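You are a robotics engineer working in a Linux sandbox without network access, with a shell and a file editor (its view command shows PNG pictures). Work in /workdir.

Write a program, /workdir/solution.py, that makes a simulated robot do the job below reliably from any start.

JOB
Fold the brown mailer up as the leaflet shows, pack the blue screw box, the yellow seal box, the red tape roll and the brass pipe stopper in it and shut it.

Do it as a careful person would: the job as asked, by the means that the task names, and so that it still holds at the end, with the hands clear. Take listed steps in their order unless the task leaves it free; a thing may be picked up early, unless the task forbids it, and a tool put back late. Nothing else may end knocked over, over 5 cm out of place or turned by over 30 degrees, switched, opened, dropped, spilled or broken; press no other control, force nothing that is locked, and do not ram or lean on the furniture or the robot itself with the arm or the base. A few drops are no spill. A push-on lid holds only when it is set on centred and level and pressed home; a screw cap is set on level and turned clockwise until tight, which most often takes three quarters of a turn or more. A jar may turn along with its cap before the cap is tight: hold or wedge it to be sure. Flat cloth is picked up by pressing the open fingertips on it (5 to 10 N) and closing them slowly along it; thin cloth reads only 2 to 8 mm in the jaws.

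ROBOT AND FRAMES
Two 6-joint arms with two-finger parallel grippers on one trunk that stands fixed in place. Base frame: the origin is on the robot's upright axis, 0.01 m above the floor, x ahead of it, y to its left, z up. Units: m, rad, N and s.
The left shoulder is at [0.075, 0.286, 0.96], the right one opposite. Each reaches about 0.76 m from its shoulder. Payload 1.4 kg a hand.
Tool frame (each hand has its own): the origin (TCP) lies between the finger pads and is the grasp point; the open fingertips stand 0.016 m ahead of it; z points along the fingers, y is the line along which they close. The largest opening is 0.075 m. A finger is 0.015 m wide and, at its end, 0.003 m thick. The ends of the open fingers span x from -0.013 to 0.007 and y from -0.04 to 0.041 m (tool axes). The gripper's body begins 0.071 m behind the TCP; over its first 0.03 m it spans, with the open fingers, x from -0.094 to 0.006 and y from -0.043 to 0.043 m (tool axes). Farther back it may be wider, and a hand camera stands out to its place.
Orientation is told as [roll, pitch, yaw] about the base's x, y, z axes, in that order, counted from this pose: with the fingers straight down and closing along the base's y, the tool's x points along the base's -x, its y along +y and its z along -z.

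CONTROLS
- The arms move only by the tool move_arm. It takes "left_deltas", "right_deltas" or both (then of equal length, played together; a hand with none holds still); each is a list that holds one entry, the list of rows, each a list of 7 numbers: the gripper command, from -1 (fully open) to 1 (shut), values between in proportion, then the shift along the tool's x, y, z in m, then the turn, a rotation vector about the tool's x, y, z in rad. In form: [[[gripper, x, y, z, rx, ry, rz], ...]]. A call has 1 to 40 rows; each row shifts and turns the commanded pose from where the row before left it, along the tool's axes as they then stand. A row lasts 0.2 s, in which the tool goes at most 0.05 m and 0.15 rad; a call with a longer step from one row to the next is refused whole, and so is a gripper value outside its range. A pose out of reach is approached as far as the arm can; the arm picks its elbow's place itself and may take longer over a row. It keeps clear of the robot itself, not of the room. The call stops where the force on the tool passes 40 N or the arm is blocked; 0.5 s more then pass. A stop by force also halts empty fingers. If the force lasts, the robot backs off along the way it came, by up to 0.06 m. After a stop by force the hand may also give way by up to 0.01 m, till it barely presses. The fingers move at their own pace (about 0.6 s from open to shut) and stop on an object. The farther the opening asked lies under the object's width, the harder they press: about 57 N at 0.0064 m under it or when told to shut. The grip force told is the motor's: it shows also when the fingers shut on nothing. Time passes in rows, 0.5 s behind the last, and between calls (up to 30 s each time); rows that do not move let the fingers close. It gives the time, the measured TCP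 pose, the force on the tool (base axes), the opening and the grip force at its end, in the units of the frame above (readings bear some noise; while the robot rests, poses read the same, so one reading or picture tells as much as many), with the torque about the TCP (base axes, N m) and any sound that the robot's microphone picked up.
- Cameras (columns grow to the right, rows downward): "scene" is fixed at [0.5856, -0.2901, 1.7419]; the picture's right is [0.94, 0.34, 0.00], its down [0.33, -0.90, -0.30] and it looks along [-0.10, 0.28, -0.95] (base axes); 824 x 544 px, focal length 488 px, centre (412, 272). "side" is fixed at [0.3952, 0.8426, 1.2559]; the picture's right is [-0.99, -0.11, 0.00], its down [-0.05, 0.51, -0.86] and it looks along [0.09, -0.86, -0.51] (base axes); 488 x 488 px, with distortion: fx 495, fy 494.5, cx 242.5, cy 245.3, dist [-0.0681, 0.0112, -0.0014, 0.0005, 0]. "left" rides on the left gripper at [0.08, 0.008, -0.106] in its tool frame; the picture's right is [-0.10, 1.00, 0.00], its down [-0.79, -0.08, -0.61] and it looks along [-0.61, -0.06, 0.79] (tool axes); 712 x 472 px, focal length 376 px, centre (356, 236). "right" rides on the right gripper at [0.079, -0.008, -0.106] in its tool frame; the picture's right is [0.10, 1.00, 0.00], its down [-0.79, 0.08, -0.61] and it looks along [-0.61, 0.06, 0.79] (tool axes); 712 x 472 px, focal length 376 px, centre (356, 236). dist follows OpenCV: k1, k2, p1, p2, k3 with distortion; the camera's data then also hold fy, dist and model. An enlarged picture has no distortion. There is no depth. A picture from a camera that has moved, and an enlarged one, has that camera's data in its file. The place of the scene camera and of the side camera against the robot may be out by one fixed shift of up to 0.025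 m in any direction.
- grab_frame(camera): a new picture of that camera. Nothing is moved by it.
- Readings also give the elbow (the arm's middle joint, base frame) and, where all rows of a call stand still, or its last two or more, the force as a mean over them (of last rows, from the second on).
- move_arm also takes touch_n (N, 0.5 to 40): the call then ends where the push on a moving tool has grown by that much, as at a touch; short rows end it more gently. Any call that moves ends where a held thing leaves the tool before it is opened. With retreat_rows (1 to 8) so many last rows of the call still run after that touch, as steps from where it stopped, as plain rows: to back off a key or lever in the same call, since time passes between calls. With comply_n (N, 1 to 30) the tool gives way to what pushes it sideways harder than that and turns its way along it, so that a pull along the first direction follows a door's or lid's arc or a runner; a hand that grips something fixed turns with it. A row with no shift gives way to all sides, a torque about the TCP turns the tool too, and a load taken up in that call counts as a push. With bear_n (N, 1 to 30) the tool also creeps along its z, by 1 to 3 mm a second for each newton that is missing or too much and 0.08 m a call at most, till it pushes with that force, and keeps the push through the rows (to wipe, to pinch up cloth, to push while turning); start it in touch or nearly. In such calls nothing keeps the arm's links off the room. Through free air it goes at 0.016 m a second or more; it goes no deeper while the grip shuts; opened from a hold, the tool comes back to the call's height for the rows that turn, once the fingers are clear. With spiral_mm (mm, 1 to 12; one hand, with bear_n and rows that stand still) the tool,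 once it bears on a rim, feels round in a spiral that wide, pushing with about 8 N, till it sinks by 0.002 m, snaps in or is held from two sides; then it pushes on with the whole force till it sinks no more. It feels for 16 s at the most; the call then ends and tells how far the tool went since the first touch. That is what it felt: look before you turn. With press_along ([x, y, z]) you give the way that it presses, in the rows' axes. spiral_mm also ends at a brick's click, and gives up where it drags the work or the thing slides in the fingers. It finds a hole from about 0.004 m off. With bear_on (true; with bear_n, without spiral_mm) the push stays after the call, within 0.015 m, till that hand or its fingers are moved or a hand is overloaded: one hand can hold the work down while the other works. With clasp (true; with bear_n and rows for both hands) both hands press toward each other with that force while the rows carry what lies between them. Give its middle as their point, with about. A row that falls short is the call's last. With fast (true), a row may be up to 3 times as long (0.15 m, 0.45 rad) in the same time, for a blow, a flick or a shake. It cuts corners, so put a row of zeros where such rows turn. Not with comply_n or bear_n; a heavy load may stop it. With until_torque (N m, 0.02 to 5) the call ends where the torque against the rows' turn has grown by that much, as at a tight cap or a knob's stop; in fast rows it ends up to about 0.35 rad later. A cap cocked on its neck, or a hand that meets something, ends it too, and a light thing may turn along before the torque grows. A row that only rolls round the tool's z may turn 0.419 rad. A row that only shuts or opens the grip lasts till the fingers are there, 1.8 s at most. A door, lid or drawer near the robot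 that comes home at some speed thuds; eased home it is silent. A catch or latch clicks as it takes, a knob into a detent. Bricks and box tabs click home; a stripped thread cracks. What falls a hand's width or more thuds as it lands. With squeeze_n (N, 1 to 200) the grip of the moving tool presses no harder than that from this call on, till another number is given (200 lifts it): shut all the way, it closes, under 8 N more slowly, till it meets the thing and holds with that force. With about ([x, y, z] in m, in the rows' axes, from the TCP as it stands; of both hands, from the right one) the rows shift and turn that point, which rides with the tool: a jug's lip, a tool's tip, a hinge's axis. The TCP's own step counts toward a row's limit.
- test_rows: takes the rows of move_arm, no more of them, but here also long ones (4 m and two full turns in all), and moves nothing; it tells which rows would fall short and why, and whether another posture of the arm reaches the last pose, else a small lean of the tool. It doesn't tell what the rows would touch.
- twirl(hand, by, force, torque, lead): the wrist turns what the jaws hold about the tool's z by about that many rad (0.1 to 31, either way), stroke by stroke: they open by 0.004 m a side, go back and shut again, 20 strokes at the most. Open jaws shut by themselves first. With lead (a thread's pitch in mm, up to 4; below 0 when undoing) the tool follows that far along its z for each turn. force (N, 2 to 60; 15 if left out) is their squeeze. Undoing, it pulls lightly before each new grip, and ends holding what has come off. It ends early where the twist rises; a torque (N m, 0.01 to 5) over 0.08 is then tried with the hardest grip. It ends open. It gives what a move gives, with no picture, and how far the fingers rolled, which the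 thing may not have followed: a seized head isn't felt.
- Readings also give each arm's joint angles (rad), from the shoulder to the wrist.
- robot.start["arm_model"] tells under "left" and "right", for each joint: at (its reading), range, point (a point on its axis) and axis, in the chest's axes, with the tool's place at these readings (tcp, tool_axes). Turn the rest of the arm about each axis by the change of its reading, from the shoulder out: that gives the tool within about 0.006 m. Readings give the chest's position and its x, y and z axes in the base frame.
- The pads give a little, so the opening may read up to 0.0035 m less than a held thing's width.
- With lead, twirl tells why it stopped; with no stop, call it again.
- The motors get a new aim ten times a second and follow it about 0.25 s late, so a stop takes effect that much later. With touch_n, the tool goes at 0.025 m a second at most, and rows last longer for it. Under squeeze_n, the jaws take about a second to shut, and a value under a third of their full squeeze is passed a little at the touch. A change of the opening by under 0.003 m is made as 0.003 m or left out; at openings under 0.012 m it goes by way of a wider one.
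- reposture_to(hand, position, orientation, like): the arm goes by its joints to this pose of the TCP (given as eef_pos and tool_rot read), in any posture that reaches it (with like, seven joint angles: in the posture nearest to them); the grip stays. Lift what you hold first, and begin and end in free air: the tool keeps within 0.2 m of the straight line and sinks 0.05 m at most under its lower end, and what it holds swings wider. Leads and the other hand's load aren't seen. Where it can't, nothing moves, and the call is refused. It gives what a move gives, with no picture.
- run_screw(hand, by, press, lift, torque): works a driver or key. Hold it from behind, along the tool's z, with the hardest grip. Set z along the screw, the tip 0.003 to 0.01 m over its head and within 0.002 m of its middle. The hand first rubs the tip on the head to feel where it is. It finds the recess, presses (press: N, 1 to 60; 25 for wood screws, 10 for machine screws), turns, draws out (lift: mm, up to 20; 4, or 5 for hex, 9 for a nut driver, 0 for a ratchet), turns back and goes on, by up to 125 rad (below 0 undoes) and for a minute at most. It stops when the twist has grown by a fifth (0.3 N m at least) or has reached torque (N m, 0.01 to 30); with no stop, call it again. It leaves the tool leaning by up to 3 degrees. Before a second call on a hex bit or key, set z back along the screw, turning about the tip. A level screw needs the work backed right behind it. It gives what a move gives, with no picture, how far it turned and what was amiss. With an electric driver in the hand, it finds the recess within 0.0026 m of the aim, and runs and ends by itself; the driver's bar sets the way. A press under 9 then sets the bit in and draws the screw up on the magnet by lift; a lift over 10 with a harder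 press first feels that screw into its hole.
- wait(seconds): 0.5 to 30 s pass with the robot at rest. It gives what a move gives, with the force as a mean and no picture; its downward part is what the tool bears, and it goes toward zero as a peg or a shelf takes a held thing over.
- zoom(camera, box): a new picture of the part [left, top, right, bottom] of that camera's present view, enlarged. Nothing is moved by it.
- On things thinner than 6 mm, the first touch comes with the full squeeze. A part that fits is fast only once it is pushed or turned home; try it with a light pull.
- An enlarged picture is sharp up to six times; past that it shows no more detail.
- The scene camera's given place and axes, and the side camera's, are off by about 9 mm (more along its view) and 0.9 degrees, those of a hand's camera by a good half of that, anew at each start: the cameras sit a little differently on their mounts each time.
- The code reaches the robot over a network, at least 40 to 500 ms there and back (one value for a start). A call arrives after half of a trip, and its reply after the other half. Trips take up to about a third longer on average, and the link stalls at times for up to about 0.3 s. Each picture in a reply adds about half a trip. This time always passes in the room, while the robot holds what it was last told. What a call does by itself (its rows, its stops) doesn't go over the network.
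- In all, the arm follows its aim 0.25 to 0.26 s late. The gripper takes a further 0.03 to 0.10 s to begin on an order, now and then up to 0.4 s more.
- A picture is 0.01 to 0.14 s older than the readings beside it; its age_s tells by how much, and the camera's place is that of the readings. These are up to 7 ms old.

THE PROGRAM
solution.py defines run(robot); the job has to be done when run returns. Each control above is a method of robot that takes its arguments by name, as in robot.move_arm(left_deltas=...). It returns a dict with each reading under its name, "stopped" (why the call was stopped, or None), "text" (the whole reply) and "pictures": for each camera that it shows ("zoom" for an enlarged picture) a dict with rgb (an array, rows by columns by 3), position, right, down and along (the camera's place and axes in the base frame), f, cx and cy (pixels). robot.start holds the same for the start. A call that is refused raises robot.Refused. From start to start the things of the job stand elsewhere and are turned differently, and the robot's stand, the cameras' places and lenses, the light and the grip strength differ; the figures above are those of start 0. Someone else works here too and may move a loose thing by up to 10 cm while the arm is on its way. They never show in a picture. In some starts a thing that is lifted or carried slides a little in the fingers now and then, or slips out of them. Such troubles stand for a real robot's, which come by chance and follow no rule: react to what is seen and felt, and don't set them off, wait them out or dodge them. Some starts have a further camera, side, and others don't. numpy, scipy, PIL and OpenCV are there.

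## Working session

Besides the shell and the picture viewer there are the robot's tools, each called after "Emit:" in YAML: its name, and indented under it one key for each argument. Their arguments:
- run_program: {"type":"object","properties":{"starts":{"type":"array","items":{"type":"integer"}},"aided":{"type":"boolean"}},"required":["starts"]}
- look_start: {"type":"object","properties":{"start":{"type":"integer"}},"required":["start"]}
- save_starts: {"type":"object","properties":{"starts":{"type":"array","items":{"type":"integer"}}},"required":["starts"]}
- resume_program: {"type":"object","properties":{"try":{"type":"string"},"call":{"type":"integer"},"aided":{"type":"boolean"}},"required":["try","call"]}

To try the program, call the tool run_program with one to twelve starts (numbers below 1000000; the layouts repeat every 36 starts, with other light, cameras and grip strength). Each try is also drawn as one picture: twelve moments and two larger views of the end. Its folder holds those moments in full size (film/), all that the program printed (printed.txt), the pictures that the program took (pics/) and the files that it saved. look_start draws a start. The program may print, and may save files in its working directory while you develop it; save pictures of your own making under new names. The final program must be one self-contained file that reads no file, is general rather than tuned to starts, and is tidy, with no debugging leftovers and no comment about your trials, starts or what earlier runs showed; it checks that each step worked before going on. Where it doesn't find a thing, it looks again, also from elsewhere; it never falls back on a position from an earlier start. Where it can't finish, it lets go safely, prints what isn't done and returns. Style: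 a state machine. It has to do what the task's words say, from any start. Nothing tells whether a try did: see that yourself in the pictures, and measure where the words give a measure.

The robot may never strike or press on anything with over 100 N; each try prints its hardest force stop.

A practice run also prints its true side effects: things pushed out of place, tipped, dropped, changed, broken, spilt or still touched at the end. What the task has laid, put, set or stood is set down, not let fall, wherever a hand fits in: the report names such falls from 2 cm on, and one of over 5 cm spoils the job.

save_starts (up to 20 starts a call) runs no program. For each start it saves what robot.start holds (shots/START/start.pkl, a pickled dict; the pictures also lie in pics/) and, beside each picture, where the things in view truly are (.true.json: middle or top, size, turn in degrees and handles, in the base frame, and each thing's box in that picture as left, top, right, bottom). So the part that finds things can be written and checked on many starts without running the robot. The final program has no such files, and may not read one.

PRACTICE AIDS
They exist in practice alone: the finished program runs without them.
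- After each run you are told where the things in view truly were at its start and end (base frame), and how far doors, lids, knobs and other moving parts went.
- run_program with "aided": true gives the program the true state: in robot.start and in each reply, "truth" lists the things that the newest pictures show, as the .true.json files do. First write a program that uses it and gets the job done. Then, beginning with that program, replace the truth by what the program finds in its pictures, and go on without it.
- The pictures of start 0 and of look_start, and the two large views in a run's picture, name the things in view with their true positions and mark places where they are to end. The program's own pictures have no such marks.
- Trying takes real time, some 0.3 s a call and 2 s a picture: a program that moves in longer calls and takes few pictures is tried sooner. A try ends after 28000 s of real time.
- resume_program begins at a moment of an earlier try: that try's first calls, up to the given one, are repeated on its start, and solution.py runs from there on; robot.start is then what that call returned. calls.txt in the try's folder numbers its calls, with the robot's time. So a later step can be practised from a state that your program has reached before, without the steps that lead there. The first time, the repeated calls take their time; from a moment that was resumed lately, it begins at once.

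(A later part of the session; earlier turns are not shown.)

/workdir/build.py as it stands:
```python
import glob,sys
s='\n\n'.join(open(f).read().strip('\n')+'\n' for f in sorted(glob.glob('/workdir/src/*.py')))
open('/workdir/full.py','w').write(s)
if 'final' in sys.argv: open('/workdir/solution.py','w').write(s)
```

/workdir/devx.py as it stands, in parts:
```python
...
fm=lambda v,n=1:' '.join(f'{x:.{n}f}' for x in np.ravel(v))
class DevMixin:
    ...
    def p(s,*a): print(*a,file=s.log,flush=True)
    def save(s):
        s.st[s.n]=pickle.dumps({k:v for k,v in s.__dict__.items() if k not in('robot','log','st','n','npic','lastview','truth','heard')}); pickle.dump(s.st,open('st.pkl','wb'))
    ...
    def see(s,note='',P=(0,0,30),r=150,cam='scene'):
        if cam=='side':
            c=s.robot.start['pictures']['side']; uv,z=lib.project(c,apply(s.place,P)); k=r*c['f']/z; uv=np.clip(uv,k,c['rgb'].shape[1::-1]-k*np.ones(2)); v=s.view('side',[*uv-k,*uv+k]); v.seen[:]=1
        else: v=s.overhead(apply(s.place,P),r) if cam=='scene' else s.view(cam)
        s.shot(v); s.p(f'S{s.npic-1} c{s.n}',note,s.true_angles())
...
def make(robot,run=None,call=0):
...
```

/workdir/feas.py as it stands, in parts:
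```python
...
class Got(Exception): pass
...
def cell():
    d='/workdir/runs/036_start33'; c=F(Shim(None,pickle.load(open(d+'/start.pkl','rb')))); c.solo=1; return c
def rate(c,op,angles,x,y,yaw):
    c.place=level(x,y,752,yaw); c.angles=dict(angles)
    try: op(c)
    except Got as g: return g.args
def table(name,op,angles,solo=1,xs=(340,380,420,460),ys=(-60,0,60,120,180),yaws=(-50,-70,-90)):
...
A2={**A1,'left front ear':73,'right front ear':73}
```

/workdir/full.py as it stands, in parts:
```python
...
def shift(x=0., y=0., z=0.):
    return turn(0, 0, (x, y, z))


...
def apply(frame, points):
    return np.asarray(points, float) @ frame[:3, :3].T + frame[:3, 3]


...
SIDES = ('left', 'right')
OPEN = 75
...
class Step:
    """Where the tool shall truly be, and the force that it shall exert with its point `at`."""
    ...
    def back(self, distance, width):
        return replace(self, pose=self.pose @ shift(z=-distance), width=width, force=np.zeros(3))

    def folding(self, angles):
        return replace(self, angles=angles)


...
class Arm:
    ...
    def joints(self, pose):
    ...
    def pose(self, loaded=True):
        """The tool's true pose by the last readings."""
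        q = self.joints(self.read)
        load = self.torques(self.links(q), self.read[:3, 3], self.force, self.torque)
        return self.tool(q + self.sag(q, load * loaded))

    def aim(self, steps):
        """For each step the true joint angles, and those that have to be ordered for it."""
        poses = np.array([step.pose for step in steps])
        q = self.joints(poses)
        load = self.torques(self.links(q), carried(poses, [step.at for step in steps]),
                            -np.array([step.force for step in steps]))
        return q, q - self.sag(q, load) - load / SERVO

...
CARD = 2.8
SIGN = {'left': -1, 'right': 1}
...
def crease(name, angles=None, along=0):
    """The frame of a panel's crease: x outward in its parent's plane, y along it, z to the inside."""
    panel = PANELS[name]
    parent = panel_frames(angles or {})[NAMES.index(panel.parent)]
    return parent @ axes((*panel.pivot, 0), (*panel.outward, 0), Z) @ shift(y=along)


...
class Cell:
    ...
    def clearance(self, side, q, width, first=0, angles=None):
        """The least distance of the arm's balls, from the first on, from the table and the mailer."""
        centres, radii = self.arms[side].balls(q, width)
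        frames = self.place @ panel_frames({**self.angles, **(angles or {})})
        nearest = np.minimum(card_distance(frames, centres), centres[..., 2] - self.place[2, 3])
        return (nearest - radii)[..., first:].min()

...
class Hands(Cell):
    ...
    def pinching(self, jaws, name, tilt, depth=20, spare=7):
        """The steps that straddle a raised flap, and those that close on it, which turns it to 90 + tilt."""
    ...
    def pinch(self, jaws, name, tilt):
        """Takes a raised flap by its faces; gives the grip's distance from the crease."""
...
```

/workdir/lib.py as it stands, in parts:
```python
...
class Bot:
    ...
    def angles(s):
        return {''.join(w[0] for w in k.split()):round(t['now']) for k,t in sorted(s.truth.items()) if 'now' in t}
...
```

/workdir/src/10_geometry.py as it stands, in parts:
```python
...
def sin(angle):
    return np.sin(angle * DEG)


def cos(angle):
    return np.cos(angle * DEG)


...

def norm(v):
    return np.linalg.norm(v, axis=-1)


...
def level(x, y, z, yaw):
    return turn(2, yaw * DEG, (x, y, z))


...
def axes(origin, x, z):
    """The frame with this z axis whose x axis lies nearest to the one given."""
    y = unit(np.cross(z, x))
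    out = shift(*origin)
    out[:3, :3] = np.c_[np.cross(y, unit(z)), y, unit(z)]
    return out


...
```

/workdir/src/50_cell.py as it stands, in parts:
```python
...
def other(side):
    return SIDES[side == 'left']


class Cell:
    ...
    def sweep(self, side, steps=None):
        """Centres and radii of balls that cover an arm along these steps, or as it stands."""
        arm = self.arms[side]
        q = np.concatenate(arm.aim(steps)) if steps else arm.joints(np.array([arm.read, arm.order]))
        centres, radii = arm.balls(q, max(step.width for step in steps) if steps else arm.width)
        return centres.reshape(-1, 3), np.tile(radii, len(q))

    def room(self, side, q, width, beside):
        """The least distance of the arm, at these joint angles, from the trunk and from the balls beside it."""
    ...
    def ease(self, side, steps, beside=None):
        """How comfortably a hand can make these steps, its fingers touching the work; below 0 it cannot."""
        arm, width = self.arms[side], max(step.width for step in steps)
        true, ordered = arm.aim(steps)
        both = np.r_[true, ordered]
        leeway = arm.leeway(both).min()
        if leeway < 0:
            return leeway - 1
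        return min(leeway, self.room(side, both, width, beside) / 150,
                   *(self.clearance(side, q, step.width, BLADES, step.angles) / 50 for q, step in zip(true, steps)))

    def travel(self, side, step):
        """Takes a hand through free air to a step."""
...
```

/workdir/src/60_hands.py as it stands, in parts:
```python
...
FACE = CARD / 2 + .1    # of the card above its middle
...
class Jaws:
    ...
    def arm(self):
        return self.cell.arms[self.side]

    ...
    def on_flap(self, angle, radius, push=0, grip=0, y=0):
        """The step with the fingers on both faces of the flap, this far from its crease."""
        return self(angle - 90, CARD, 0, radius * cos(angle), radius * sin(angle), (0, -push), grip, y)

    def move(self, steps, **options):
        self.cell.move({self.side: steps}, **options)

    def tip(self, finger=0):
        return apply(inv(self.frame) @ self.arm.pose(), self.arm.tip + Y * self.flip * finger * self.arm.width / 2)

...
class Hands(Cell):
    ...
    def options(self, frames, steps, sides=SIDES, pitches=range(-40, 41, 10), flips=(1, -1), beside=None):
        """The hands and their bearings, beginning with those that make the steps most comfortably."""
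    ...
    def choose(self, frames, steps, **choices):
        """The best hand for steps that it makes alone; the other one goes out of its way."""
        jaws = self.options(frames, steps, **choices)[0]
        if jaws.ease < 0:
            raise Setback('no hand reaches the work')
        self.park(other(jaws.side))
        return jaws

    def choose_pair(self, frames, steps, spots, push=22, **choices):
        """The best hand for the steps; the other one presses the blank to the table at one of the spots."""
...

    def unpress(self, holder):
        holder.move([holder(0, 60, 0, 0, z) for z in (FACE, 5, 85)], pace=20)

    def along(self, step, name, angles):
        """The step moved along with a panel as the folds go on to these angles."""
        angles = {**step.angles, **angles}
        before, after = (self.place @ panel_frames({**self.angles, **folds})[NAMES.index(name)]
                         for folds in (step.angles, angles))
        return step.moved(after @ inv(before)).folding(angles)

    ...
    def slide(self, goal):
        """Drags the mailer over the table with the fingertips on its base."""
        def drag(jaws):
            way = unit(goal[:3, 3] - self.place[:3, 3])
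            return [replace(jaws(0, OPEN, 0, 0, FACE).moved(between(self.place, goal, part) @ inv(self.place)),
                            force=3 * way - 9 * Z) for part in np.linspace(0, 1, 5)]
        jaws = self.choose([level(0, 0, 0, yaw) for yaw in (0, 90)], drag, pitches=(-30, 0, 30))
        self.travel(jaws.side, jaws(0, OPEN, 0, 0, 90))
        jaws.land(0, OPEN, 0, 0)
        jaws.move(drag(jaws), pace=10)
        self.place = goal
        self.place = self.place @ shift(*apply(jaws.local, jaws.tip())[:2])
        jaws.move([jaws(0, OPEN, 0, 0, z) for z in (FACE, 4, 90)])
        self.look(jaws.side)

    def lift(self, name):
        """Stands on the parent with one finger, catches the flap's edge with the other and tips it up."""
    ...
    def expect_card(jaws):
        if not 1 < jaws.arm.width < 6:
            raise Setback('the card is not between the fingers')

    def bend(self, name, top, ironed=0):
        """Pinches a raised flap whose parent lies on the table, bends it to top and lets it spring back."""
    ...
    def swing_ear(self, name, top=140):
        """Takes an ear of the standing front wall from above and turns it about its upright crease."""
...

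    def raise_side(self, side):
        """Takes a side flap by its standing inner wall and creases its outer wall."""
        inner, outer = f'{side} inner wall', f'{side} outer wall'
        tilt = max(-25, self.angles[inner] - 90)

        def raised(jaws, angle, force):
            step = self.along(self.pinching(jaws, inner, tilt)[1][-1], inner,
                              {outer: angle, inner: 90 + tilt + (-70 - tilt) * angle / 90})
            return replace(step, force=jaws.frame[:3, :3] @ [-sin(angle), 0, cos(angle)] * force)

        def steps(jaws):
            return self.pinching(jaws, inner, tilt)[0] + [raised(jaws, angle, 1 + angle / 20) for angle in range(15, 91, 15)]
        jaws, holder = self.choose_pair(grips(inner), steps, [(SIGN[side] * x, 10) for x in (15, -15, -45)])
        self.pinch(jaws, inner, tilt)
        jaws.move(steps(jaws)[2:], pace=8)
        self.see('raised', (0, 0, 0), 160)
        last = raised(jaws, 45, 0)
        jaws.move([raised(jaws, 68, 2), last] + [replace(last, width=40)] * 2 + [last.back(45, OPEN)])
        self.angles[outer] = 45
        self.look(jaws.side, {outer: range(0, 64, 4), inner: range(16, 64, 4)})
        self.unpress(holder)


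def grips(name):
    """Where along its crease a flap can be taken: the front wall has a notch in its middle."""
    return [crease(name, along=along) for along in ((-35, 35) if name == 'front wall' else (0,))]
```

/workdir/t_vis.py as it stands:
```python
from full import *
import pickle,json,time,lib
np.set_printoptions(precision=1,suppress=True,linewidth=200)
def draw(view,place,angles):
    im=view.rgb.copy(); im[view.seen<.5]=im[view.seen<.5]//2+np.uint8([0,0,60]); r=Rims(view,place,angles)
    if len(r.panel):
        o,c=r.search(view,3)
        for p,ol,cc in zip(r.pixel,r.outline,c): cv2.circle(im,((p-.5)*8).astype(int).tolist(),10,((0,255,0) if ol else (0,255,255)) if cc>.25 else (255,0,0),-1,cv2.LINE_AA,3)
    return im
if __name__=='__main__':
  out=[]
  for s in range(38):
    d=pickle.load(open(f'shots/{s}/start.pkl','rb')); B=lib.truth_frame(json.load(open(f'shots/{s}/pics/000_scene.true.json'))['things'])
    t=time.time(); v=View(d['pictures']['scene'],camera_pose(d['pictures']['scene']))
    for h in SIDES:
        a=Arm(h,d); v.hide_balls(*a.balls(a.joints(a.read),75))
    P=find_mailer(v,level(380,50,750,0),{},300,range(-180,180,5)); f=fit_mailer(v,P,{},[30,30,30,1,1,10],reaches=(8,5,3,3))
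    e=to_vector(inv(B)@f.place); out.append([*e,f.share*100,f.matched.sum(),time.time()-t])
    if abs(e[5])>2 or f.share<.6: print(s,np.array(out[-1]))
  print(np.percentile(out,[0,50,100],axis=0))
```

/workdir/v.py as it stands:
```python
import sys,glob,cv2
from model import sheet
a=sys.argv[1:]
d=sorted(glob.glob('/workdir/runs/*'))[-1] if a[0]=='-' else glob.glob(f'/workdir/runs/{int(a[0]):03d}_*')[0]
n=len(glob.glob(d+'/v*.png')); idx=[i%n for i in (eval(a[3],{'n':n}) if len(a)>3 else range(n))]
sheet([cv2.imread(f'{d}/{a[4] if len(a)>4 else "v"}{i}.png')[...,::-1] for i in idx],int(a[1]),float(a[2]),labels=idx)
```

Emit:
resume_program:
  try: "036_start33"
  call: 39
  aided: true

```text
start 33: the program ran to its end; ended at 217 s after 50 calls; force stops 0; side effects: none; picture: runs/038_start33/film.png
truly, at the start (base frame, m): brown mailer middle [0.355, 0.037, 0.753], turned -67.0 degrees; blue screw box middle [0.567, -0.235, 0.764], turned 122.0 degrees; brown mailer inside top [0.359, 0.039, 0.755], turned -67.0 degrees; yellow seal box middle [0.546, -0.317, 0.764], turned 122.0 degrees; red tape roll middle [0.655, -0.261, 0.764], turned 118.0 degrees; brass pipe stopper middle [0.627, -0.192, 0.766], turned 118.0 degrees; brown mailer front wall middle [0.274, 0.002, 0.753], turned to 0.0 degrees (shut 90.0, open 0.0); brown mailer left front ear middle [0.23, 0.109, 0.753], turned to -0.0 degrees (shut 90.0, open 0.0); brown mailer left outer wall middle [0.306, 0.153, 0.753], turned to -0.0 degrees (shut 90.0, open 0.0); brown mailer left wall top middle [0.292, 0.186, 0.753], turned to 0.0 degrees (shut 90.0, open 0.0); brown mailer right front ear middle [0.32, -0.103, 0.753], turned to -0.0 degrees (shut 90.0, open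 0.0); brown mailer back wall middle [0.438, 0.072, 0.753], turned to -0.0 degrees (shut 90.0, open 0.0); brown mailer left inner wall middle [0.279, 0.219, 0.753], turned to 0.0 degrees (shut 90.0, open 0.0); brown mailer left back ear middle [0.391, 0.177, 0.753], turned to 0.0 degrees (shut 90.0, open 0.0); brown mailer right outer wall middle [0.405, -0.079, 0.753], turned to -0.0 degrees (shut 90.0, open 0.0); brown mailer right inner wall middle [0.432, -0.145, 0.753], turned to 0.0 degrees (shut 90.0, open 0.0)
truly, at the end (base frame, m): brown mailer middle [0.365, 0.092, 0.753], turned -73.0 degrees; blue screw box middle [0.567, -0.235, 0.764], turned 122.0 degrees; brown mailer inside top [0.368, 0.094, 0.755], turned -73.0 degrees; yellow seal box middle [0.546, -0.317, 0.764], turned 122.0 degrees; red tape roll middle [0.655, -0.261, 0.764], turned 118.0 degrees; brass pipe stopper middle [0.627, -0.192, 0.766], turned 118.0 degrees; brown mailer left back ear middle [0.419, 0.212, 0.777], turned to 72.5 degrees (shut 90.0, open 0.0); brown mailer left outer wall middle [0.327, 0.213, 0.753], turned to -0.0 degrees (shut 90.0, open 0.0); brown mailer left wall top middle [0.317, 0.247, 0.753], turned to -0.0 degrees (shut 90.0, open 0.0); brown mailer left lid wing middle [0.502, 0.246, 0.754], turned to 0.1 degrees (shut 90.0, open 0.0); brown mailer left inner wall middle [0.306, 0.281, 0.753], turned to -0.0 degrees (shut 90.0, open 0.0); brown mailer back wall middle [0.45, 0.119, 0.753], turned to -0.2 degrees (shut 90.0, open 0.0); brown mailer lid middle [0.533, 0.145, 0.754], turned to 0.4 degrees (shut 90.0, open 0.0); brown mailer left front ear middle [0.247, 0.176, 0.753], turned to 0.0 degrees (shut 90.0, open 0.0); brown mailer front wall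 middle [0.28, 0.066, 0.753], turned to 0.0 degrees (shut 90.0, open 0.0); brown mailer right back ear middle [0.477, 0.025, 0.777], turned to 71.8 degrees (shut 90.0, open 0.0)
truly, parts that move: brown mailer front wall turns from 90 (shut) to 0 (open) degrees: 0 at the start, 0 to 0 on the way, 0 at the end; brown mailer left front ear turns from 90 (shut) to 0 (open) degrees: -0 at the start, -0 to -0 on the way, 0 at the end; brown mailer left outer wall turns from 90 (shut) to 0 (open) degrees: -0 at the start, -0 to 0.1 on the way, -0 at the end; brown mailer left wall top turns from 90 (shut) to 0 (open) degrees: 0 at the start, 0 to 0 on the way, -0 at the end; brown mailer right front ear turns from 90 (shut) to 0 (open) degrees: -0 at the start, -0 to -0 on the way, 0 at the end; brown mailer back wall turns from 90 (shut) to 0 (open) degrees: -0 at the start, -0.2 to -0 on the way, -0.2 at the end; brown mailer left inner wall turns from 90 (shut) to 0 (open) degrees: 0 at the start, 0 to 0 on the way, -0 at the end; brown mailer left back ear turns from 90 (shut) to 0 (open) degrees: 0 at the start, 0 to 140.6 on the way, 72.5 at the end
```

```bash
cd /workdir && ./lg 130
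```

```text
choose right -1 0 0 0 0 ease 0.44
 c41 land in -15.0 1.5 9.3 out 15.0 9.3 a-0.0 w30.0 F 0 0 -0
 c42 land in -14.1 2.7 0.8 out 15.9 0.8 a0.1 w30.0 F -0 2 10
 c43 feel_tips in -14.2 -0.8 60.0 out 15.8 59.8 a-0.4 w30.0 F -0 -1 -0
[ 0.   0.  17.3]
choose left 1 0 0 0 0 ease 0.55
 c46 land in -15.7 0.9 9.7 out 14.7 9.6 a-0.2 w30.4 F -1 3 1
 c47 land in -14.4 -0.7 0.6 out 16.0 0.6 a-0.2 w30.4 F 0 1 7
 c48 feel_tips in -15.5 -0.1 60.0 out 14.9 60.0 a0.1 w30.4 F -0 0 -1
[ 0.   0.  17.1]
choose left 1 0 0 0 0 ease 0.64
 c50 land in -34.7 0.7 10.0 out 40.2 10.4 a0.3 w74.9 F 1 1 -0
 c51 land in -36.6 -1.8 2.3 out 37.9 2.0 a-0.2 w74.5 F 1 -0 11
 c52 slide in 12.0 71.4 -0.2 out 83.3 -0.5 a-0.2 w74.9 F 0 -1 -0
 c53 slide in -38.5 -0.5 90.1 out 36.4 89.9 a-0.2 w74.9 F -1 -0 -1
V0 c54 0.87/173 d 25 -13 1 12 | 
== right back ear 54
choose left -1 20 90 80 0 ease 0.50
V1 c56 0.88/167 d 2 0 -0 0 | 
V2 c63 0.98/201 d -8 -2 -0 -1 rbe=22/44 | rbe21
choose right -1 40 90 80 0 ease 0.26
 c66 pinch in 20.6 -0.5 18.1 out 50.2 4.2 a-25.1 w32.7 F 0 -1 1
 c67 pinch in 15.2 4.8 37.6 out 17.7 36.5 a-25.3 w2.7 F 0 1 2
 c68 pinch in 14.6 5.0 38.3 out 16.7 37.3 a-25.2 w2.3 F 0 1 3
 c69 bend in -36.6 2.2 26.2 out -35.1 28.0 a49.5 w2.3 F -0 -3 4
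 c70 bend in -14.8 1.1 85.2 out 57.6 66.1 a-14.8 w74.9 F 0 0 -1
V3 c71 0.86/247 d 3 3 -2 0 rbe=73/17 | rbe72
== left back ear 71
choose left 1 -20 -90 80 0 ease 0.30
V4 c74 0.89/203 d -3 -1 -0 0 | rbe72
V5 c81 0.92/221 d -1 -0 -0 -0 lbe=17/41 | lbe17 rbe72
choose left 1 -30 -90 80 0 ease 0.26
 c83 pinch in 24.5 1.0 17.3 out 52.4 4.2 a-25.0 w30.8 F 0 1 -0
 c84 pinch in 16.4 -1.8 41.5 out 18.5 40.6 a-25.1 w2.3 F 2 -0 4
 c85 pinch in 14.9 -1.6 42.0 out 16.6 41.1 a-25.6 w1.9 F 2 1 7
 c86 bend in -35.4 -1.4 32.2 out -34.2 33.7 a50.3 w1.9 F 1 1 5
 c87 bend in -15.3 -0.4 87.5 out 57.1 68.3 a-14.8 w74.9 F -0 -1 -1
V6 c88 0.93/263 d -2 3 -1 1 lbe=73/43 | lbe72 rbe72
== left inner wall 88
SETBACK no hand reaches the work
S7 c89  lbe72 rbe72
```

```bash
cd /workdir && python3 - <<'E'
s=open('src/10_geometry.py').read()
s=s.replace('''def norm(v):
    return np.linalg.norm(v, axis=-1)
''','''def cross(a, b):
    a, b = np.asarray(a), np.asarray(b)
    return a[..., [1, 2, 0]] * b[..., [2, 0, 1]] - a[..., [2, 0, 1]] * b[..., [1, 2, 0]]


def norm(v):
    return np.sqrt(np.square(v).sum(-1))
''')
open('src/10_geometry.py','w').write(s)
import glob
for f in glob.glob('src/*.py'):
    t=open(f).read().replace('np.cross(','cross('); open(f,'w').write(t)
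s=open('src/50_cell.py').read()
s=s.replace('''        true, ordered = arm.aim(steps)
        both = np.r_[true, ordered]
        leeway = arm.leeway(both).min()
        if leeway < 0:
            return leeway - 1
        return min(leeway, self.room(side, both, width, beside) / 150,''','''        leeway = arm.leeway(arm.joints(np.array([step.pose for step in steps]))).min()
        if leeway < 0:
            return leeway - 1
        true, ordered = arm.aim(steps)
        both = np.r_[true, ordered]
        return min(arm.leeway(both).min(), self.room(side, both, width, beside) / 150,''')
open('src/50_cell.py','w').write(s)
s=open('src/60_hands.py').read()
s=s.replace("force=3 * way - 9 * Z","force=5 * way - 17 * Z")
s=s.replace("inner: 90 + tilt + (-70 - tilt) * angle / 90","inner: 90 + tilt + (-80 - tilt) * angle / 90")
s=s.replace("[raised(jaws, angle, 1 + angle / 20) for","[raised(jaws, angle, 1 + angle / 45) for")
s=s.replace("def raise_side(self, side):","def raise_side(self, side, holder=None):")
s=s.replace("""        jaws, holder = self.choose_pair(grips(inner), steps, [(SIGN[side] * x, 10) for x in (15, -15, -45)])
""","""        if holder:
            jaws = self.options(grips(inner), steps, [other(holder)], beside=self.sweep(holder))[0]
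            self.p('raise', jaws.flip, jaws.pitch, jaws.ease)
            holder = None
        else:
            jaws, holder = self.choose_pair(grips(inner), steps, [(-SIGN[side] * 45, y) for y in (10, 100, 170)])
""")
s=s.replace("""inner: range(16, 64, 4)})
        self.unpress(holder)
""","""inner: range(16, 64, 4)})
        if holder:
            self.unpress(holder)

    def raise_back(self, side):
        \"\"\"Raises the back wall by its ear on this side, and keeps holding it there.\"\"\"
        ear, sign = f'{side} back ear', SIGN[side]

        def at(jaws, radius, grip):
            return jaws.on_flap(90, radius, 0, grip, 6 * sign).folding({ear: 90})

        def steps(jaws):
            raised = [replace(self.along(at(jaws, 33, 0), ear, {'back wall': angle}),
                              force=self.place[:3, :3] @ [0, -sin(angle + 48), cos(angle + 48)] * (2 + angle / 14))
                      for angle in np.linspace(self.angles.get('back wall', 0), 90, 8)[1:]]
            return [at(jaws, 80, 60), at(jaws, 33, 56), at(jaws, 33, 0), *raised, replace(raised[-1], force=-20 * Z)]
        jaws, holder = self.choose_pair([crease(ear, self.angles)], steps, [(-sign * 45, -5), (-sign * 20, -5)],
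                                        pitches=range(-30 * sign, -61 * sign, -5 * sign))
        self.travel(jaws.side, steps(jaws)[0])
        jaws.move(steps(jaws)[1:2])
        jaws.move(steps(jaws)[2:3] * 3)
        self.expect_card(jaws)
        jaws.move(steps(jaws)[3:])
        self.angles.update(steps(jaws)[-1].angles)
        self.see('up', (0, 0, 0), 160)
        self.unpress(holder)
        return jaws

    def roll(self, side, holder):
        \"\"\"Rolls a creased side flap over the ears between the open fingers and closes them till the tabs are in.\"\"\"
        outer, top, inner = (f'{side} {part}' for part in ('outer wall', 'wall top', 'inner wall'))

        def folded(jaws, angle, radius=32):
            \"\"\"The inner wall lies at this angle to the table.\"\"\"
            x, z = -7 + radius * cos(angle) + FACE * sin(angle), 65 + radius * sin(angle) - FACE * cos(angle)
            tilt = (angle - 270) * .45
            return jaws(tilt, (FACE - x) / cos(tilt), -1, x, z, (-5, -5)).folding(
                {outer: 90, top: (angle - 90) / 2, inner: (angle - 90) / 2})

        def steps(jaws):
            return [jaws(-40, OPEN, -1, 90, 90),
                    jaws(-40, OPEN, -1, 40, 88, (-2, 0)).folding({outer: 60, inner: 40}),
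                    jaws(-40, OPEN, -1, -5, 85, (-3, -2)).folding({outer: 75, top: 20, inner: 50}),
                    jaws(-40, 60, -1, -30, 75, (-4, -4)).folding({outer: 85, top: 30, inner: 55}),
                    *(folded(jaws, angle) for angle in range(180, 271, 10))]
        jaws = self.options([crease(outer, along=-SIGN[side] * y) for y in (0, 12)], steps, [other(holder)],
                            range(5 * SIGN[side], 46 * SIGN[side], 5 * SIGN[side]), beside=self.sweep(holder))[0]
        self.p('roll', jaws.flip, jaws.pitch, jaws.ease)
        path = steps(jaws)
        self.travel(jaws.side, path[0])
        for a, b in ((1, 3), (3, 5), (5, 10), (10, 14)):
            jaws.move(path[a:b], pace=6, spin=3)
            self.see('roll', (SIGN[side] * 60, 0, 30), 130)
        jaws.move([jaws(0, 10, 0, -3.5, 33, (0, -15), 0)] * 3)
        self.angles.update(path[-1].angles)
        self.see('rolled', (SIGN[side] * 60, 0, 30), 130)
        return jaws
""")
open('src/60_hands.py','w').write(s)
E
python3 build.py
cat > solution.py <<'E'
import sys; sys.path.insert(0,'/workdir')
from devx import *
def run(robot):
    c=make(robot,38,88); dry=hasattr(type(robot),'dry')
    try:
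        for i in range(2): c.slide(level(385,100,c.height,-87))
        for n,top,ir in [('left inner wall',0,0),('right inner wall',0,0),('front wall',143,168)]:
            c.verbose=0
            for i in range(2):
                c.p('==',n,c.n); c.lift(n)
                if dry: c.angles[n]=19
                if c.angles.get(n,0)>12: break
            c.verbose=not dry
            if top: c.bend(n,top,ir)
        for s in SIDES: c.p('==',s,c.n); c.swing_ear(s+' front ear')
        c.p('==',c.n); c.raise_side('right')
        c.p('==',c.n); c.raise_back('left')
        c.p('==',c.n); c.roll('right','left')
    except Setback as e: c.p('SETBACK',e); c.see()
    c.save()
E
python3 dry.py
```

```text
choose left -1 0 0 0 0 ease 0.56
choose left -1 0 0 0 0 ease 0.61
== left inner wall 96
choose left 1 -10 -165 0 0 ease 0.12
== right inner wall 104
choose right -1 20 165 0 0 ease 0.17
== front wall 113
choose left -1 10 -35 -56 0 ease 0.11
choose left -1 40 35 -56 0 ease 0.07
== left 129
pair left 1 -90 -90 -56 23 ease 0.39 | right -1 40 60 170 0 ease 0.16 |
== right 139
pair right -1 90 90 -56 23 ease 0.19 | left -1 0 -60 170 0 ease 0.22 |
== 149
pair right -1 10 165 0 0 ease 0.20 | left -1 0 -45 170 0 ease 0.16 |
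== 160
SETBACK the hands do not reach the work together
dry ok 160 4
```

```bash
cd /workdir && cat >> feas.py <<'E'
def explain(c,j,w,beside=None):
    q,o=j.arm.aim(w); b=np.r_[q,o]; wd=max(s.width for s in w)
    return f'{j.side} {j.flip} {j.pitch} {fm(j.local[:3,3],0)} e{j.ease:.2f} lee {j.arm.leeway(b).min():.2f} trunk {c.room(j.side,b,wd,None):.0f} oth {c.room(j.side,b,wd,beside):.0f} card {fm([c.clearance(j.side,a,s.width,BLADES,s.angles) for a,s in zip(q,w)],0)} q {fm(q[[0,-1],1:]/DEG,0)}'
def detail(op,angles,*spot,n=4):
    class G(F):
        def options(s,frames,steps,*a,**k):
            o=super().options(frames,steps,*a,**k)
            for j in o[:1 if steps.__name__=='pressing' else n]: print(steps.__name__,explain(s,j,steps(j),k.get('beside')))
            return o
        def p(s,*a): pass
        def travel(s,*a): raise Got(0,0)
    c=cell(); c.__class__=G; c.solo=0; rate(c,op,angles,*spot)
E
cat > /tmp/t.py <<'E'
import sys; sys.path.insert(0,'/workdir')
from feas import *
A3={**A2,'left inner wall':20,'right inner wall':30,'right outer wall':45}
detail(lambda c:c.raise_back('left'),A3,385,100,-87)
detail(lambda c:c.roll('right','left'),{**A3,'back wall':90},385,100,-87)
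E
python3 /tmp/t.py
```

```text
steps right 1 30 -90 80 0 e-1.32 lee -0.32 trunk 29 oth 29 card 26 -2 15 27 39 49 46 34 19 -4 -4 q 84 14 106 71 36 62 68 13 141 46
steps right 1 35 -90 80 0 e-1.38 lee -0.38 trunk 18 oth 18 card 15 -7 4 23 35 45 50 38 23 4 4 q 85 14 110 69 34 63 62 22 137 48
steps right -1 30 -90 80 0 e-1.38 lee -0.38 trunk -1 oth -1 card 52 29 32 40 42 31 14 7 -11 -15 -15 q 80 14 109 70 -140 70 72 7 144 -128
steps right 1 40 -90 80 0 e-1.44 lee -0.45 trunk 16 oth 16 card 5 -5 -5 20 30 41 48 39 27 9 9 q 86 14 113 66 32 65 56 30 132 50
steps right -1 40 93 -12 0 e-0.27 lee 0.39 trunk 24 oth -40 card 55 40 48 43 40 38 35 33 30 28 26 25 24 22 q 13 153 -37 71 38 31 113 7 119 42
steps right -1 30 93 -12 0 e-0.29 lee 0.56 trunk 38 oth -44 card 61 46 28 23 22 22 22 22 22 22 22 22 22 22 q 14 143 -19 63 32 34 104 21 111 42
steps right -1 25 93 0 0 e-0.31 lee 0.71 trunk 59 oth -46 card 63 48 9 1 1 1 1 1 1 1 1 1 1 1 q 18 135 -9 60 29 38 96 28 107 41
steps right -1 45 93 0 0 e-0.28 lee 0.36 trunk 30 oth -42 card 51 37 47 41 36 34 32 30 27 25 23 21 20 19 q 15 154 -45 75 40 32 115 0 123 40
```

Emit:
resume_program:
  try: "038_start33"
  call: 88
  aided: true

```text
start 33: the program ran to its end; ended at 369 s after 64 calls; force stops 0; side effects: order box back is still touched; order box right dust is still touched; picture: runs/039_start33/film.png
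truly, at the start (base frame, m): brown mailer middle [0.355, 0.037, 0.753], turned -67.0 degrees; blue screw box middle [0.567, -0.235, 0.764], turned 122.0 degrees; brown mailer inside top [0.359, 0.039, 0.755], turned -67.0 degrees; yellow seal box middle [0.546, -0.317, 0.764], turned 122.0 degrees; red tape roll middle [0.655, -0.261, 0.764], turned 118.0 degrees; brass pipe stopper middle [0.627, -0.192, 0.766], turned 118.0 degrees; brown mailer front wall middle [0.274, 0.002, 0.753], turned to 0.0 degrees (shut 90.0, open 0.0); brown mailer left front ear middle [0.23, 0.109, 0.753], turned to -0.0 degrees (shut 90.0, open 0.0); brown mailer left outer wall middle [0.306, 0.153, 0.753], turned to -0.0 degrees (shut 90.0, open 0.0); brown mailer left wall top middle [0.292, 0.186, 0.753], turned to 0.0 degrees (shut 90.0, open 0.0); brown mailer right front ear middle [0.32, -0.103, 0.753], turned to -0.0 degrees (shut 90.0, open 0.0); brown mailer back wall middle [0.438, 0.072, 0.753], turned to -0.0 degrees (shut 90.0, open 0.0); brown mailer left inner wall middle [0.279, 0.219, 0.753], turned to 0.0 degrees (shut 90.0, open 0.0); brown mailer left back ear middle [0.391, 0.177, 0.753], turned to 0.0 degrees (shut 90.0, open 0.0); brown mailer right outer wall middle [0.405, -0.079, 0.753], turned to -0.0 degrees (shut 90.0, open 0.0); brown mailer right inner wall middle [0.432, -0.145, 0.753], turned to 0.0 degrees (shut 90.0, open 0.0)
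truly, at the end (base frame, m): brown mailer middle [0.408, 0.101, 0.753], turned -76.0 degrees; blue screw box middle [0.567, -0.235, 0.764], turned 122.0 degrees; brown mailer inside top [0.412, 0.102, 0.755], turned -76.0 degrees; yellow seal box middle [0.546, -0.317, 0.764], turned 122.0 degrees; red tape roll middle [0.655, -0.261, 0.764], turned 118.0 degrees; brass pipe stopper middle [0.627, -0.192, 0.766], turned 118.0 degrees; brown mailer right back ear middle [0.517, 0.027, 0.777], turned to 71.4 degrees (shut 90.0, open 0.0); brown mailer right lid wing middle [0.605, 0.041, 0.753], turned to 0.0 degrees (shut 90.0, open 0.0); brown mailer left front ear middle [0.35, 0.187, 0.786], turned to 71.2 degrees (shut 90.0, open 0.0); brown mailer back wall middle [0.494, 0.122, 0.753], turned to -0.0 degrees (shut 90.0, open 0.0); brown mailer lid middle [0.579, 0.143, 0.753], turned to 0.0 degrees (shut 90.0, open 0.0); brown mailer left outer wall middle [0.377, 0.223, 0.753], turned to -0.0 degrees (shut 90.0, open 0.0); brown mailer left wall top middle [0.369, 0.258, 0.753], turned to 0.1 degrees (shut 90.0, open 0.0); brown mailer front wall middle [0.35, 0.087, 0.786], turned to 85.4 degrees (shut 90.0, open 0.0); brown mailer left inner wall middle [0.361, 0.289, 0.766], turned to 23.9 degrees (shut 90.0, open 0.0); brown mailer left back ear middle [0.469, 0.217, 0.777], turned to 71.8 degrees (shut 90.0, open 0.0)
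truly, parts that move: brown mailer front wall turns from 90 (shut) to 0 (open) degrees: 0 at the start, 0 to 150.3 on the way, 85.4 at the end; brown mailer left front ear turns from 90 (shut) to 0 (open) degrees: -0 at the start, -29.7 to 138.4 on the way, 71.2 at the end; brown mailer left outer wall turns from 90 (shut) to 0 (open) degrees: -0 at the start, -0.1 to 0.1 on the way, -0 at the end; brown mailer left wall top turns from 90 (shut) to 0 (open) degrees: 0 at the start, 0 to 0.6 on the way, 0.1 at the end; brown mailer right front ear turns from 90 (shut) to 0 (open) degrees: -0 at the start, -29.7 to 0.1 on the way, -13.6 at the end; brown mailer back wall turns from 90 (shut) to 0 (open) degrees: -0 at the start, -0.2 to 0.5 on the way, -0 at the end; brown mailer left inner wall turns from 90 (shut) to 0 (open) degrees: 0 at the start, 0 to 53.3 on the way, 23.9 at the end; brown mailer left back ear turns from 90 (shut) to 0 (open) degrees: 0 at the start, 0 to 140.6 on the way, 71.8 at the end
```

```bash
cd /workdir && ./lg 130 | grep -v " land "
```

```text
choose left -1 0 0 0 0 ease 0.56
V0 c94 0.85/193 d 3 -9 -0 10 | lbe72 rbe72
choose left -1 0 0 0 0 ease 0.65
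V1 c100 0.82/179 d 3 -5 -0 9 | lbe72 rbe72
== left inner wall 100
choose left 1 -10 -165 0 0 ease 0.12
V2 c102 0.70/119 d -3 -0 -2 0 | lbe72 rbe72
V3 c109 0.84/166 d -3 1 -1 0 liw=25/37 | lbe72 liw24 rbe72
== right inner wall 109
choose right -1 20 165 0 0 ease 0.35
V4 c112 0.82/213 d 5 0 0 -0 | rbe72
V5 c119 0.84/223 d 3 -1 1 0 riw=23/44 | rbe72 riw22
== front wall 119
choose left -1 20 35 -56 0 ease 0.26
V6 c122 0.95/173 d -3 -1 2 0 | lbe72 rbe72 riw22
V7 c129 0.95/189 d 1 -1 0 -0 fw=21/28 | fw21 lbe72 rbe72 riw22
choose left -1 40 35 -56 0 ease 0.16
 c131 pinch in 15.4 -0.8 15.4 out 62.2 5.1 a-12.4 w47.9 F -0 -1 1
 c132 pinch in 11.1 0.6 46.3 out 17.5 45.0 a-11.5 w6.5 F 3 0 5
 c133 pinch in -1.2 3.1 52.6 out 1.4 51.9 a-14.9 w2.7 F 1 -2 7
 c134 bend in -46.9 2.5 35.2 out -45.5 37.0 a52.4 w2.3 F 0 0 8
 c135 iron in -91.4 1.0 25.2 out -48.9 24.6 a-0.8 w42.6 F 4 -9 31
S8 c136 ironed fw150 lbe72 lfe-30 rbe72 rfe-30 riw22
 c137 iron in -39.0 -1.0 102.6 out 3.2 102.3 a-0.4 w42.2 F 0 -0 -0
V9 c138 0.54/159 d 1 26 -1 2 fw=97/6 | fw85 lbe72 lfe-14 rbe71 rfe-14 riw22
== left 138
 c143 choose_pair in -31.3 -0.3 1.0 out 28.4 0.8 a-0.2 w59.7 F -0 1 25
pair left 1 -90 -90 -56 23 ease 0.41 | right -1 40 60 170 0 ease 0.16 |
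V10 c145 0.65/157 d 0 25 -2 1 | fw85 lfe-14 liw24 rbe71
 c146 swing_ear in 20.4 13.5 41.3 out 44.3 -17.9 a-68.0 w63.8 F 0 -0 -0
 c147 swing_ear in 31.2 14.0 13.9 out 32.1 11.8 a-67.9 w2.3 F 1 1 -1
 c148 swing_ear in -31.0 15.6 19.6 out -29.5 21.3 a48.1 w2.3 F -5 3 -0
S11 c149 swung fw86 lbe72 lfe138 liw24 rbe71
 c150 swing_ear in -27.6 75.4 42.6 out 44.4 23.4 a-14.9 w74.5 F -1 -1 0
V12 c151 0.81/287 d -0 0 0 0 lfe=73/18 fw=86/35 | fw85 lbe72 lfe71 liw24 rbe71
 c151 unpress in -47.7 -21.3 3.0 out 12.0 2.7 a-0.3 w59.7 F -0 0 25
SETBACK the right arm cannot make this move
S13 c152  fw85 lbe72 lfe71 liw24 rbe71
```

```bash
cd /workdir
python3 v.py - 2 0.8 "[8,9,11,13]"
```

```text
(no output)
```

View /workdir/pics/m.png

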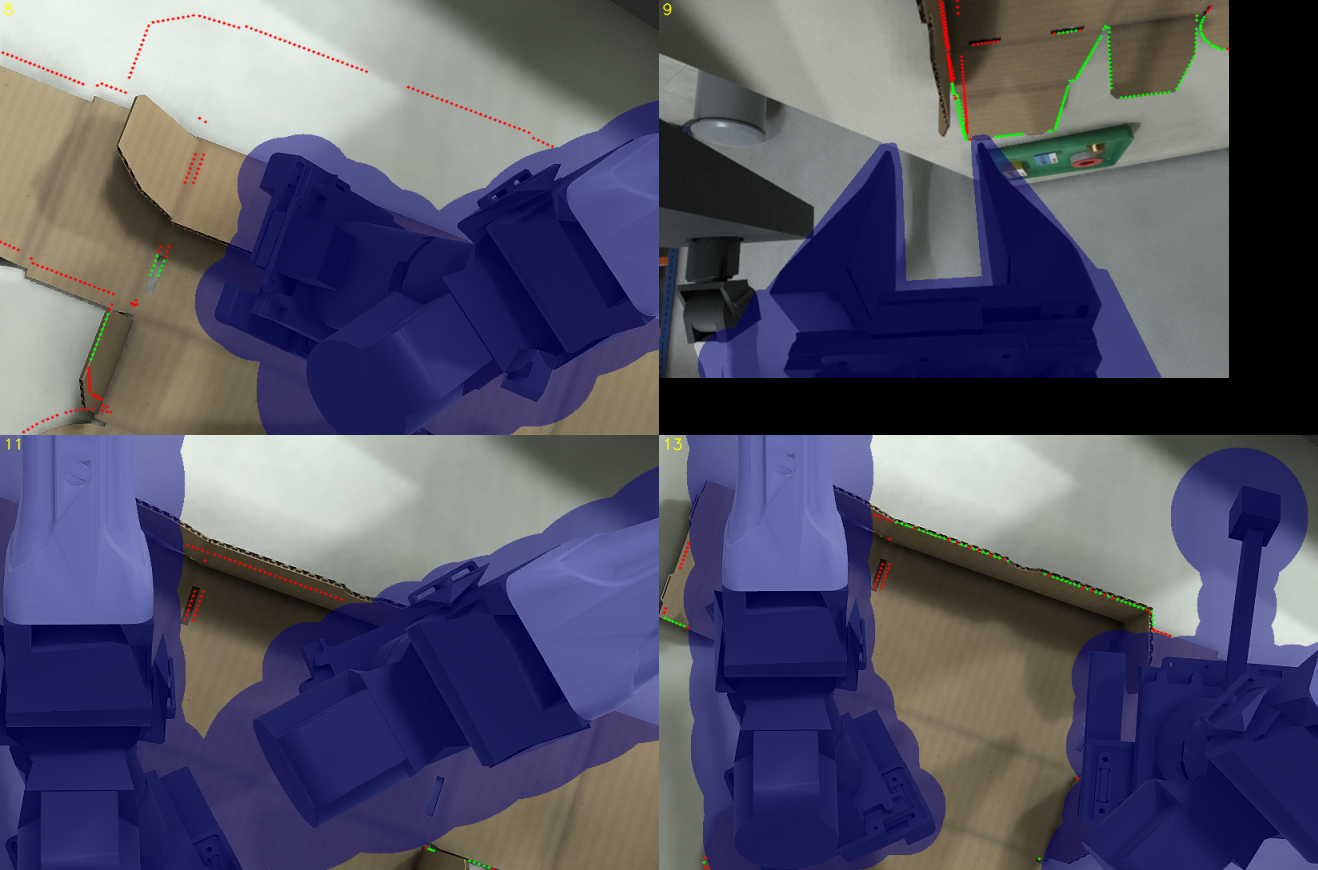

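```bash
cd /workdir && python3 - <<'E'
s=open('src/60_hands.py').read()
a=s.index("        def at(jaws, radius, grip):"); b=s.index("        self.travel(jaws.side, steps(jaws)[0])\n        jaws.move(steps(jaws)[1:2])\n        jaws.move(steps(jaws)[2:3] * 3)\n        self.expect_card(jaws)\n        jaws.move(steps(jaws)[3:])\n        self.angles.update")
s=s[:a]+'''        def at(jaws, angle, grip=0, push=0):
            """The ear pivots between the fingertips: the hand only leans as far as the rising lid needs."""
            way = angle + 48
            step = replace(jaws, pitch=jaws.pitch * angle / 90)(0, CARD, 0, 0, 46 * sin(way), grip=grip,
                                                                y=sign * (46 * cos(way) - 23.5))
            return replace(step, force=self.place[:3, :3] @ [0, -sin(way), cos(way)] * push,
                           angles={ear: 90, 'back wall': angle})

        def steps(jaws):
            start = self.angles.get('back wall', 0)
            raised = [at(jaws, angle, 0, 2 + angle / 14) for angle in np.linspace(start, 90, 8)[1:]]
            return [at(jaws, start).back(45, 60), at(jaws, start, 56), at(jaws, start),
                    *raised, replace(raised[-1], force=-20 * Z)]
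        jaws, holder = self.choose_pair([crease(ear)], steps, [(-sign * 45, -5), (-sign * 20, -5)],
                                        pitches=range(35 * sign, 56 * sign, 10 * sign))
'''+s[b:]
s=s.replace("        jaws.move(steps(jaws)[3:])\n        self.angles.update","        jaws.move(steps(jaws)[3:-1], squeeze=25)\n        jaws.move(steps(jaws)[-1:] * 2)\n        self.angles.update")
s=s.replace("jaws = self.choose([level(0, 0, 0, yaw) for yaw in (0, 90)], drag, pitches=(-30, 0, 30))","jaws = self.choose([level(x, 0, 0, 90) for x in (-93, 93)], drag, pitches=(-30, 0, 30))")
s=s.replace('''        self.place = self.place @ shift(*apply(jaws.local, jaws.tip())[:2])
        jaws.move([jaws(0, OPEN, 0, 0, z) for z in (FACE, 4, 90)])
''','''        self.place = self.place @ shift(*(jaws.local[:3, :3] @ jaws.tip())[:2])
        self.withdraw(jaws.side)
''')
s=s.replace('''    def unpress(self, holder):
        holder.move([holder(0, 60, 0, 0, z) for z in (FACE, 5, 85)], pace=20)
''','''    def withdraw(self, side):
        """Eases a hand that presses on something, and lifts it off."""
        arm = self.arms[side]
        self.move({side: [Step(shift(z=height) @ arm.pose(), arm.width) for height in (2, 85)]}, pace=20)
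''')
s=s.replace("self.unpress(holder)","self.withdraw(holder.side)")
open('src/60_hands.py','w').write(s)
E
python3 build.py
cat > /tmp/t.py <<'E'
import sys; sys.path.insert(0,'/workdir')
from feas import *
k=dict(xs=(300,340,380,420),ys=(0,60,120,180,240),yaws=(-15,-35,-55,-75))
table('fw158',lambda c:c.bend('front wall',157),{'front wall':21},**k)
table('fwlift',lambda c:c.lift('front wall'),{},**k)
A3={**A2,'left inner wall':20,'right inner wall':30,'right outer wall':45}
detail(lambda c:c.raise_back('left'),A3,385,100,-87)
E
time python3 /tmp/t.py
```

```text
fw158 | cols y (0, 60, 120, 180, 240) x yaws (-15, -35, -55, -75)
300 l23 l18 l12 l12 l09 | l10 l10 l05   .   . |   .   .   .   .   . |   .   .   .   .   . |
340 l18 l12 l25 l22 l21 | l12 l12 l12 l13 l05 | l14 l14 l08 l04   . | l13 l12   .   .   . |
380 l13 l19 l20 l20 l26 | l14 l25 l15 l14 l10 | l18 l18 l18 l06   . | l09   .   .   .   . |
420 l12 l20 l26 l26 l24 | l19 l24 l24 l19 l19 | l19 l18 l13 l06   . |   .   .   .   .   . |
fwlift | cols y (0, 60, 120, 180, 240) x yaws (-15, -35, -55, -75)
300 l24 l24 l24 l24 l24 | l10 l26 l26 l26 l26 | l04 l15 l17 l17 l17 |   .   . l01 l01 l04 |
340 l33 l39 l50 l50 l50 | l19 l37 l37 l37 l37 | l20 l29 l30 l28 l25 | l13 l12 l11 l13 l15 |
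380 l32 l32 l43 l55 l60 | l25 l35 l47 l39 l30 | l29 l30 l29 l25 l20 | l29 l28 l27 l24 l18 |
420 l40 l41 l54 l58 l58 | l33 l51 l49 l40 l29 | l41 l40 l35 l27 l30 | l20 l41 l32 l22 l11 |
steps left 1 -45 -90 80 0 e0.00 lee 0.40 trunk 0 oth 0 card 100 58 48 47 46 43 40 38 30 18 18 q 48 67 65 90 16 14 147 -23 109 21
steps left 1 -35 -90 80 0 e-0.04 lee 0.40 trunk 21 oth 21 card 100 58 48 47 45 41 38 31 14 -2 -2 q 48 67 65 90 16 15 137 -5 104 21
steps left 1 -55 -90 80 0 e-0.08 lee 0.31 trunk -11 oth -11 card 100 58 48 48 47 46 43 35 23 10 10 q 48 67 65 90 16 18 156 -44 115 19
steps right 1 -45 -90 80 0 e-1.26 lee -0.27 trunk 23 oth 23 card 65 45 45 52 56 58 45 39 30 18 18 q 79 14 87 90 45 67 48 39 128 51
pressing right -1 40 20 -5 0 e-0.06 lee 1.10 trunk 48 oth -4 card 48 -3 q 29 105 6 91 2 40 110 -9 91 2
real	0m37.990s
user	0m37.708s
sys	0m0.162s
```

```bash
cd /workdir && cat > solution.py <<'E'
import sys; sys.path.insert(0,'/workdir')
from devx import *
def run(robot):
    c=make(robot,38,48); dry=hasattr(type(robot),'dry')
    try:
        c.verbose=0
        c.slide(level(370,110,c.height,-38))
        n='front wall'
        c.lift(n)
        if dry: c.angles[n]=19
        c.verbose=not dry
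        def steps(jaws):
            straddle, close = c.pinching(jaws, n, -25)
            return straddle + [close[-1], jaws.on_flap(157, 49, 5).folding({n: 157})]
        j=c.choose(grips(n),steps)
        r=c.pinch(j,n,-25); a=65
        for b in (130,143,150,155,159,162):
            j.move([j.on_flap(x,r,5) for x in np.linspace(a,b,int((b-a)/8)+2)],pace=8); a=b; c.see(b,(0,-30,0),130)
        j.move([j.on_flap(x,r,2) for x in np.linspace(a,85,8)]+[j.on_flap(85,r,0,40)]*2+[j.on_flap(85,100,0,75)]); c.see('rest',(0,-30,0),130)
    except Setback as e: c.p('SETBACK',e); c.see()
    c.save()
E
python3 dry.py
```

```text
choose right -1 0 93 0 0 ease 0.27
choose left -1 0 35 -56 0 ease 0.46
choose left -1 10 35 -56 0 ease 0.08
SETBACK the left arm cannot make this move
dry ok 72 1
```

Emit:
resume_program:
  try: "038_start33"
  call: 48
  aided: true

```text
start 33: the program ran to its end; ended at 135 s after 6 calls; force stops 0; side effects: order box back is still touched; picture: runs/040_start33/film.png
truly, at the start (base frame, m): brown mailer middle [0.355, 0.037, 0.753], turned -67.0 degrees; blue screw box middle [0.567, -0.235, 0.764], turned 122.0 degrees; brown mailer inside top [0.359, 0.039, 0.755], turned -67.0 degrees; yellow seal box middle [0.546, -0.317, 0.764], turned 122.0 degrees; red tape roll middle [0.655, -0.261, 0.764], turned 118.0 degrees; brass pipe stopper middle [0.627, -0.192, 0.766], turned 118.0 degrees; brown mailer front wall middle [0.274, 0.002, 0.753], turned to 0.0 degrees (shut 90.0, open 0.0); brown mailer left front ear middle [0.23, 0.109, 0.753], turned to -0.0 degrees (shut 90.0, open 0.0); brown mailer left outer wall middle [0.306, 0.153, 0.753], turned to -0.0 degrees (shut 90.0, open 0.0); brown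 mailer left wall top middle [0.292, 0.186, 0.753], turned to 0.0 degrees (shut 90.0, open 0.0); brown mailer right front ear middle [0.32, -0.103, 0.753], turned to -0.0 degrees (shut 90.0, open 0.0); brown mailer back wall middle [0.438, 0.072, 0.753], turned to -0.0 degrees (shut 90.0, open 0.0); brown mailer left inner wall middle [0.279, 0.219, 0.753], turned to 0.0 degrees (shut 90.0, open 0.0); brown mailer left back ear middle [0.391, 0.177, 0.753], turned to 0.0 degrees (shut 90.0, open 0.0); brown mailer right outer wall middle [0.405, -0.079, 0.753], turned to -0.0 degrees (shut 90.0, open 0.0); brown mailer right inner wall middle [0.432, -0.145, 0.753], turned to 0.0 degrees (shut 90.0, open 0.0)
truly, at the end (base frame, m): brown mailer middle [0.371, 0.091, 0.753], turned -50.0 degrees; blue screw box middle [0.567, -0.235, 0.764], turned 122.0 degrees; brown mailer inside top [0.374, 0.093, 0.755], turned -50.0 degrees; yellow seal box middle [0.546, -0.317, 0.764], turned 122.0 degrees; red tape roll middle [0.655, -0.261, 0.764], turned 118.0 degrees; brass pipe stopper middle [0.627, -0.192, 0.766], turned 118.0 degrees; brown mailer right outer wall middle [0.453, -0.006, 0.753], turned to 0.0 degrees (shut 90.0, open 0.0); brown mailer right back ear middle [0.512, 0.06, 0.753], turned to 0.1 degrees (shut 90.0, open 0.0); brown mailer right wall top middle [0.476, -0.033, 0.753], turned to 0.0 degrees (shut 90.0, open 0.0); brown mailer right inner wall middle [0.499, -0.06, 0.753], turned to 0.0 degrees (shut 90.0, open 0.0); brown mailer back wall middle [0.439, 0.148, 0.753], turned to 0.0 degrees (shut 90.0, open 0.0); brown mailer right front ear middle [0.379, -0.054, 0.753], turned to 0.1 degrees (shut 90.0, open 0.0); brown mailer front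 wall middle [0.303, 0.033, 0.753], turned to 0.0 degrees (shut 90.0, open 0.0); brown mailer right lid wing middle [0.574, 0.124, 0.753], turned to 0.0 degrees (shut 90.0, open 0.0); brown mailer lid middle [0.506, 0.205, 0.753], turned to 0.0 degrees (shut 90.0, open 0.0); brown mailer left back ear middle [0.363, 0.235, 0.753], turned to 0.0 degrees (shut 90.0, open 0.0)
truly, parts that move: brown mailer front wall turns from 90 (shut) to 0 (open) degrees: 0 at the start, 0 to 0 on the way, 0 at the end; brown mailer left front ear turns from 90 (shut) to 0 (open) degrees: -0 at the start, -0 to -0 on the way, 0 at the end; brown mailer left outer wall turns from 90 (shut) to 0 (open) degrees: -0 at the start, -0 to -0 on the way, 0 at the end; brown mailer left wall top turns from 90 (shut) to 0 (open) degrees: 0 at the start, 0 to 0 on the way, -0 at the end; brown mailer right front ear turns from 90 (shut) to 0 (open) degrees: -0 at the start, -0 to 0.1 on the way, 0.1 at the end; brown mailer back wall turns from 90 (shut) to 0 (open) degrees: -0 at the start, -0 to -0 on the way, 0 at the end; brown mailer left inner wall turns from 90 (shut) to 0 (open) degrees: 0 at the start, 0 to 0 on the way, -0 at the end; brown mailer left back ear turns from 90 (shut) to 0 (open) degrees: 0 at the start, 0 to 0 on the way, 0 at the end
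```

```bash
cd /workdir && ./lg 130 | grep -v " land "
```

```text
  c49 travel err 1.7 1.1 29.5 0.1 -0.1 0.0
choose right -1 0 93 0 0 ease 0.27
SETBACK the right arm cannot make this move
S0 c54  
```

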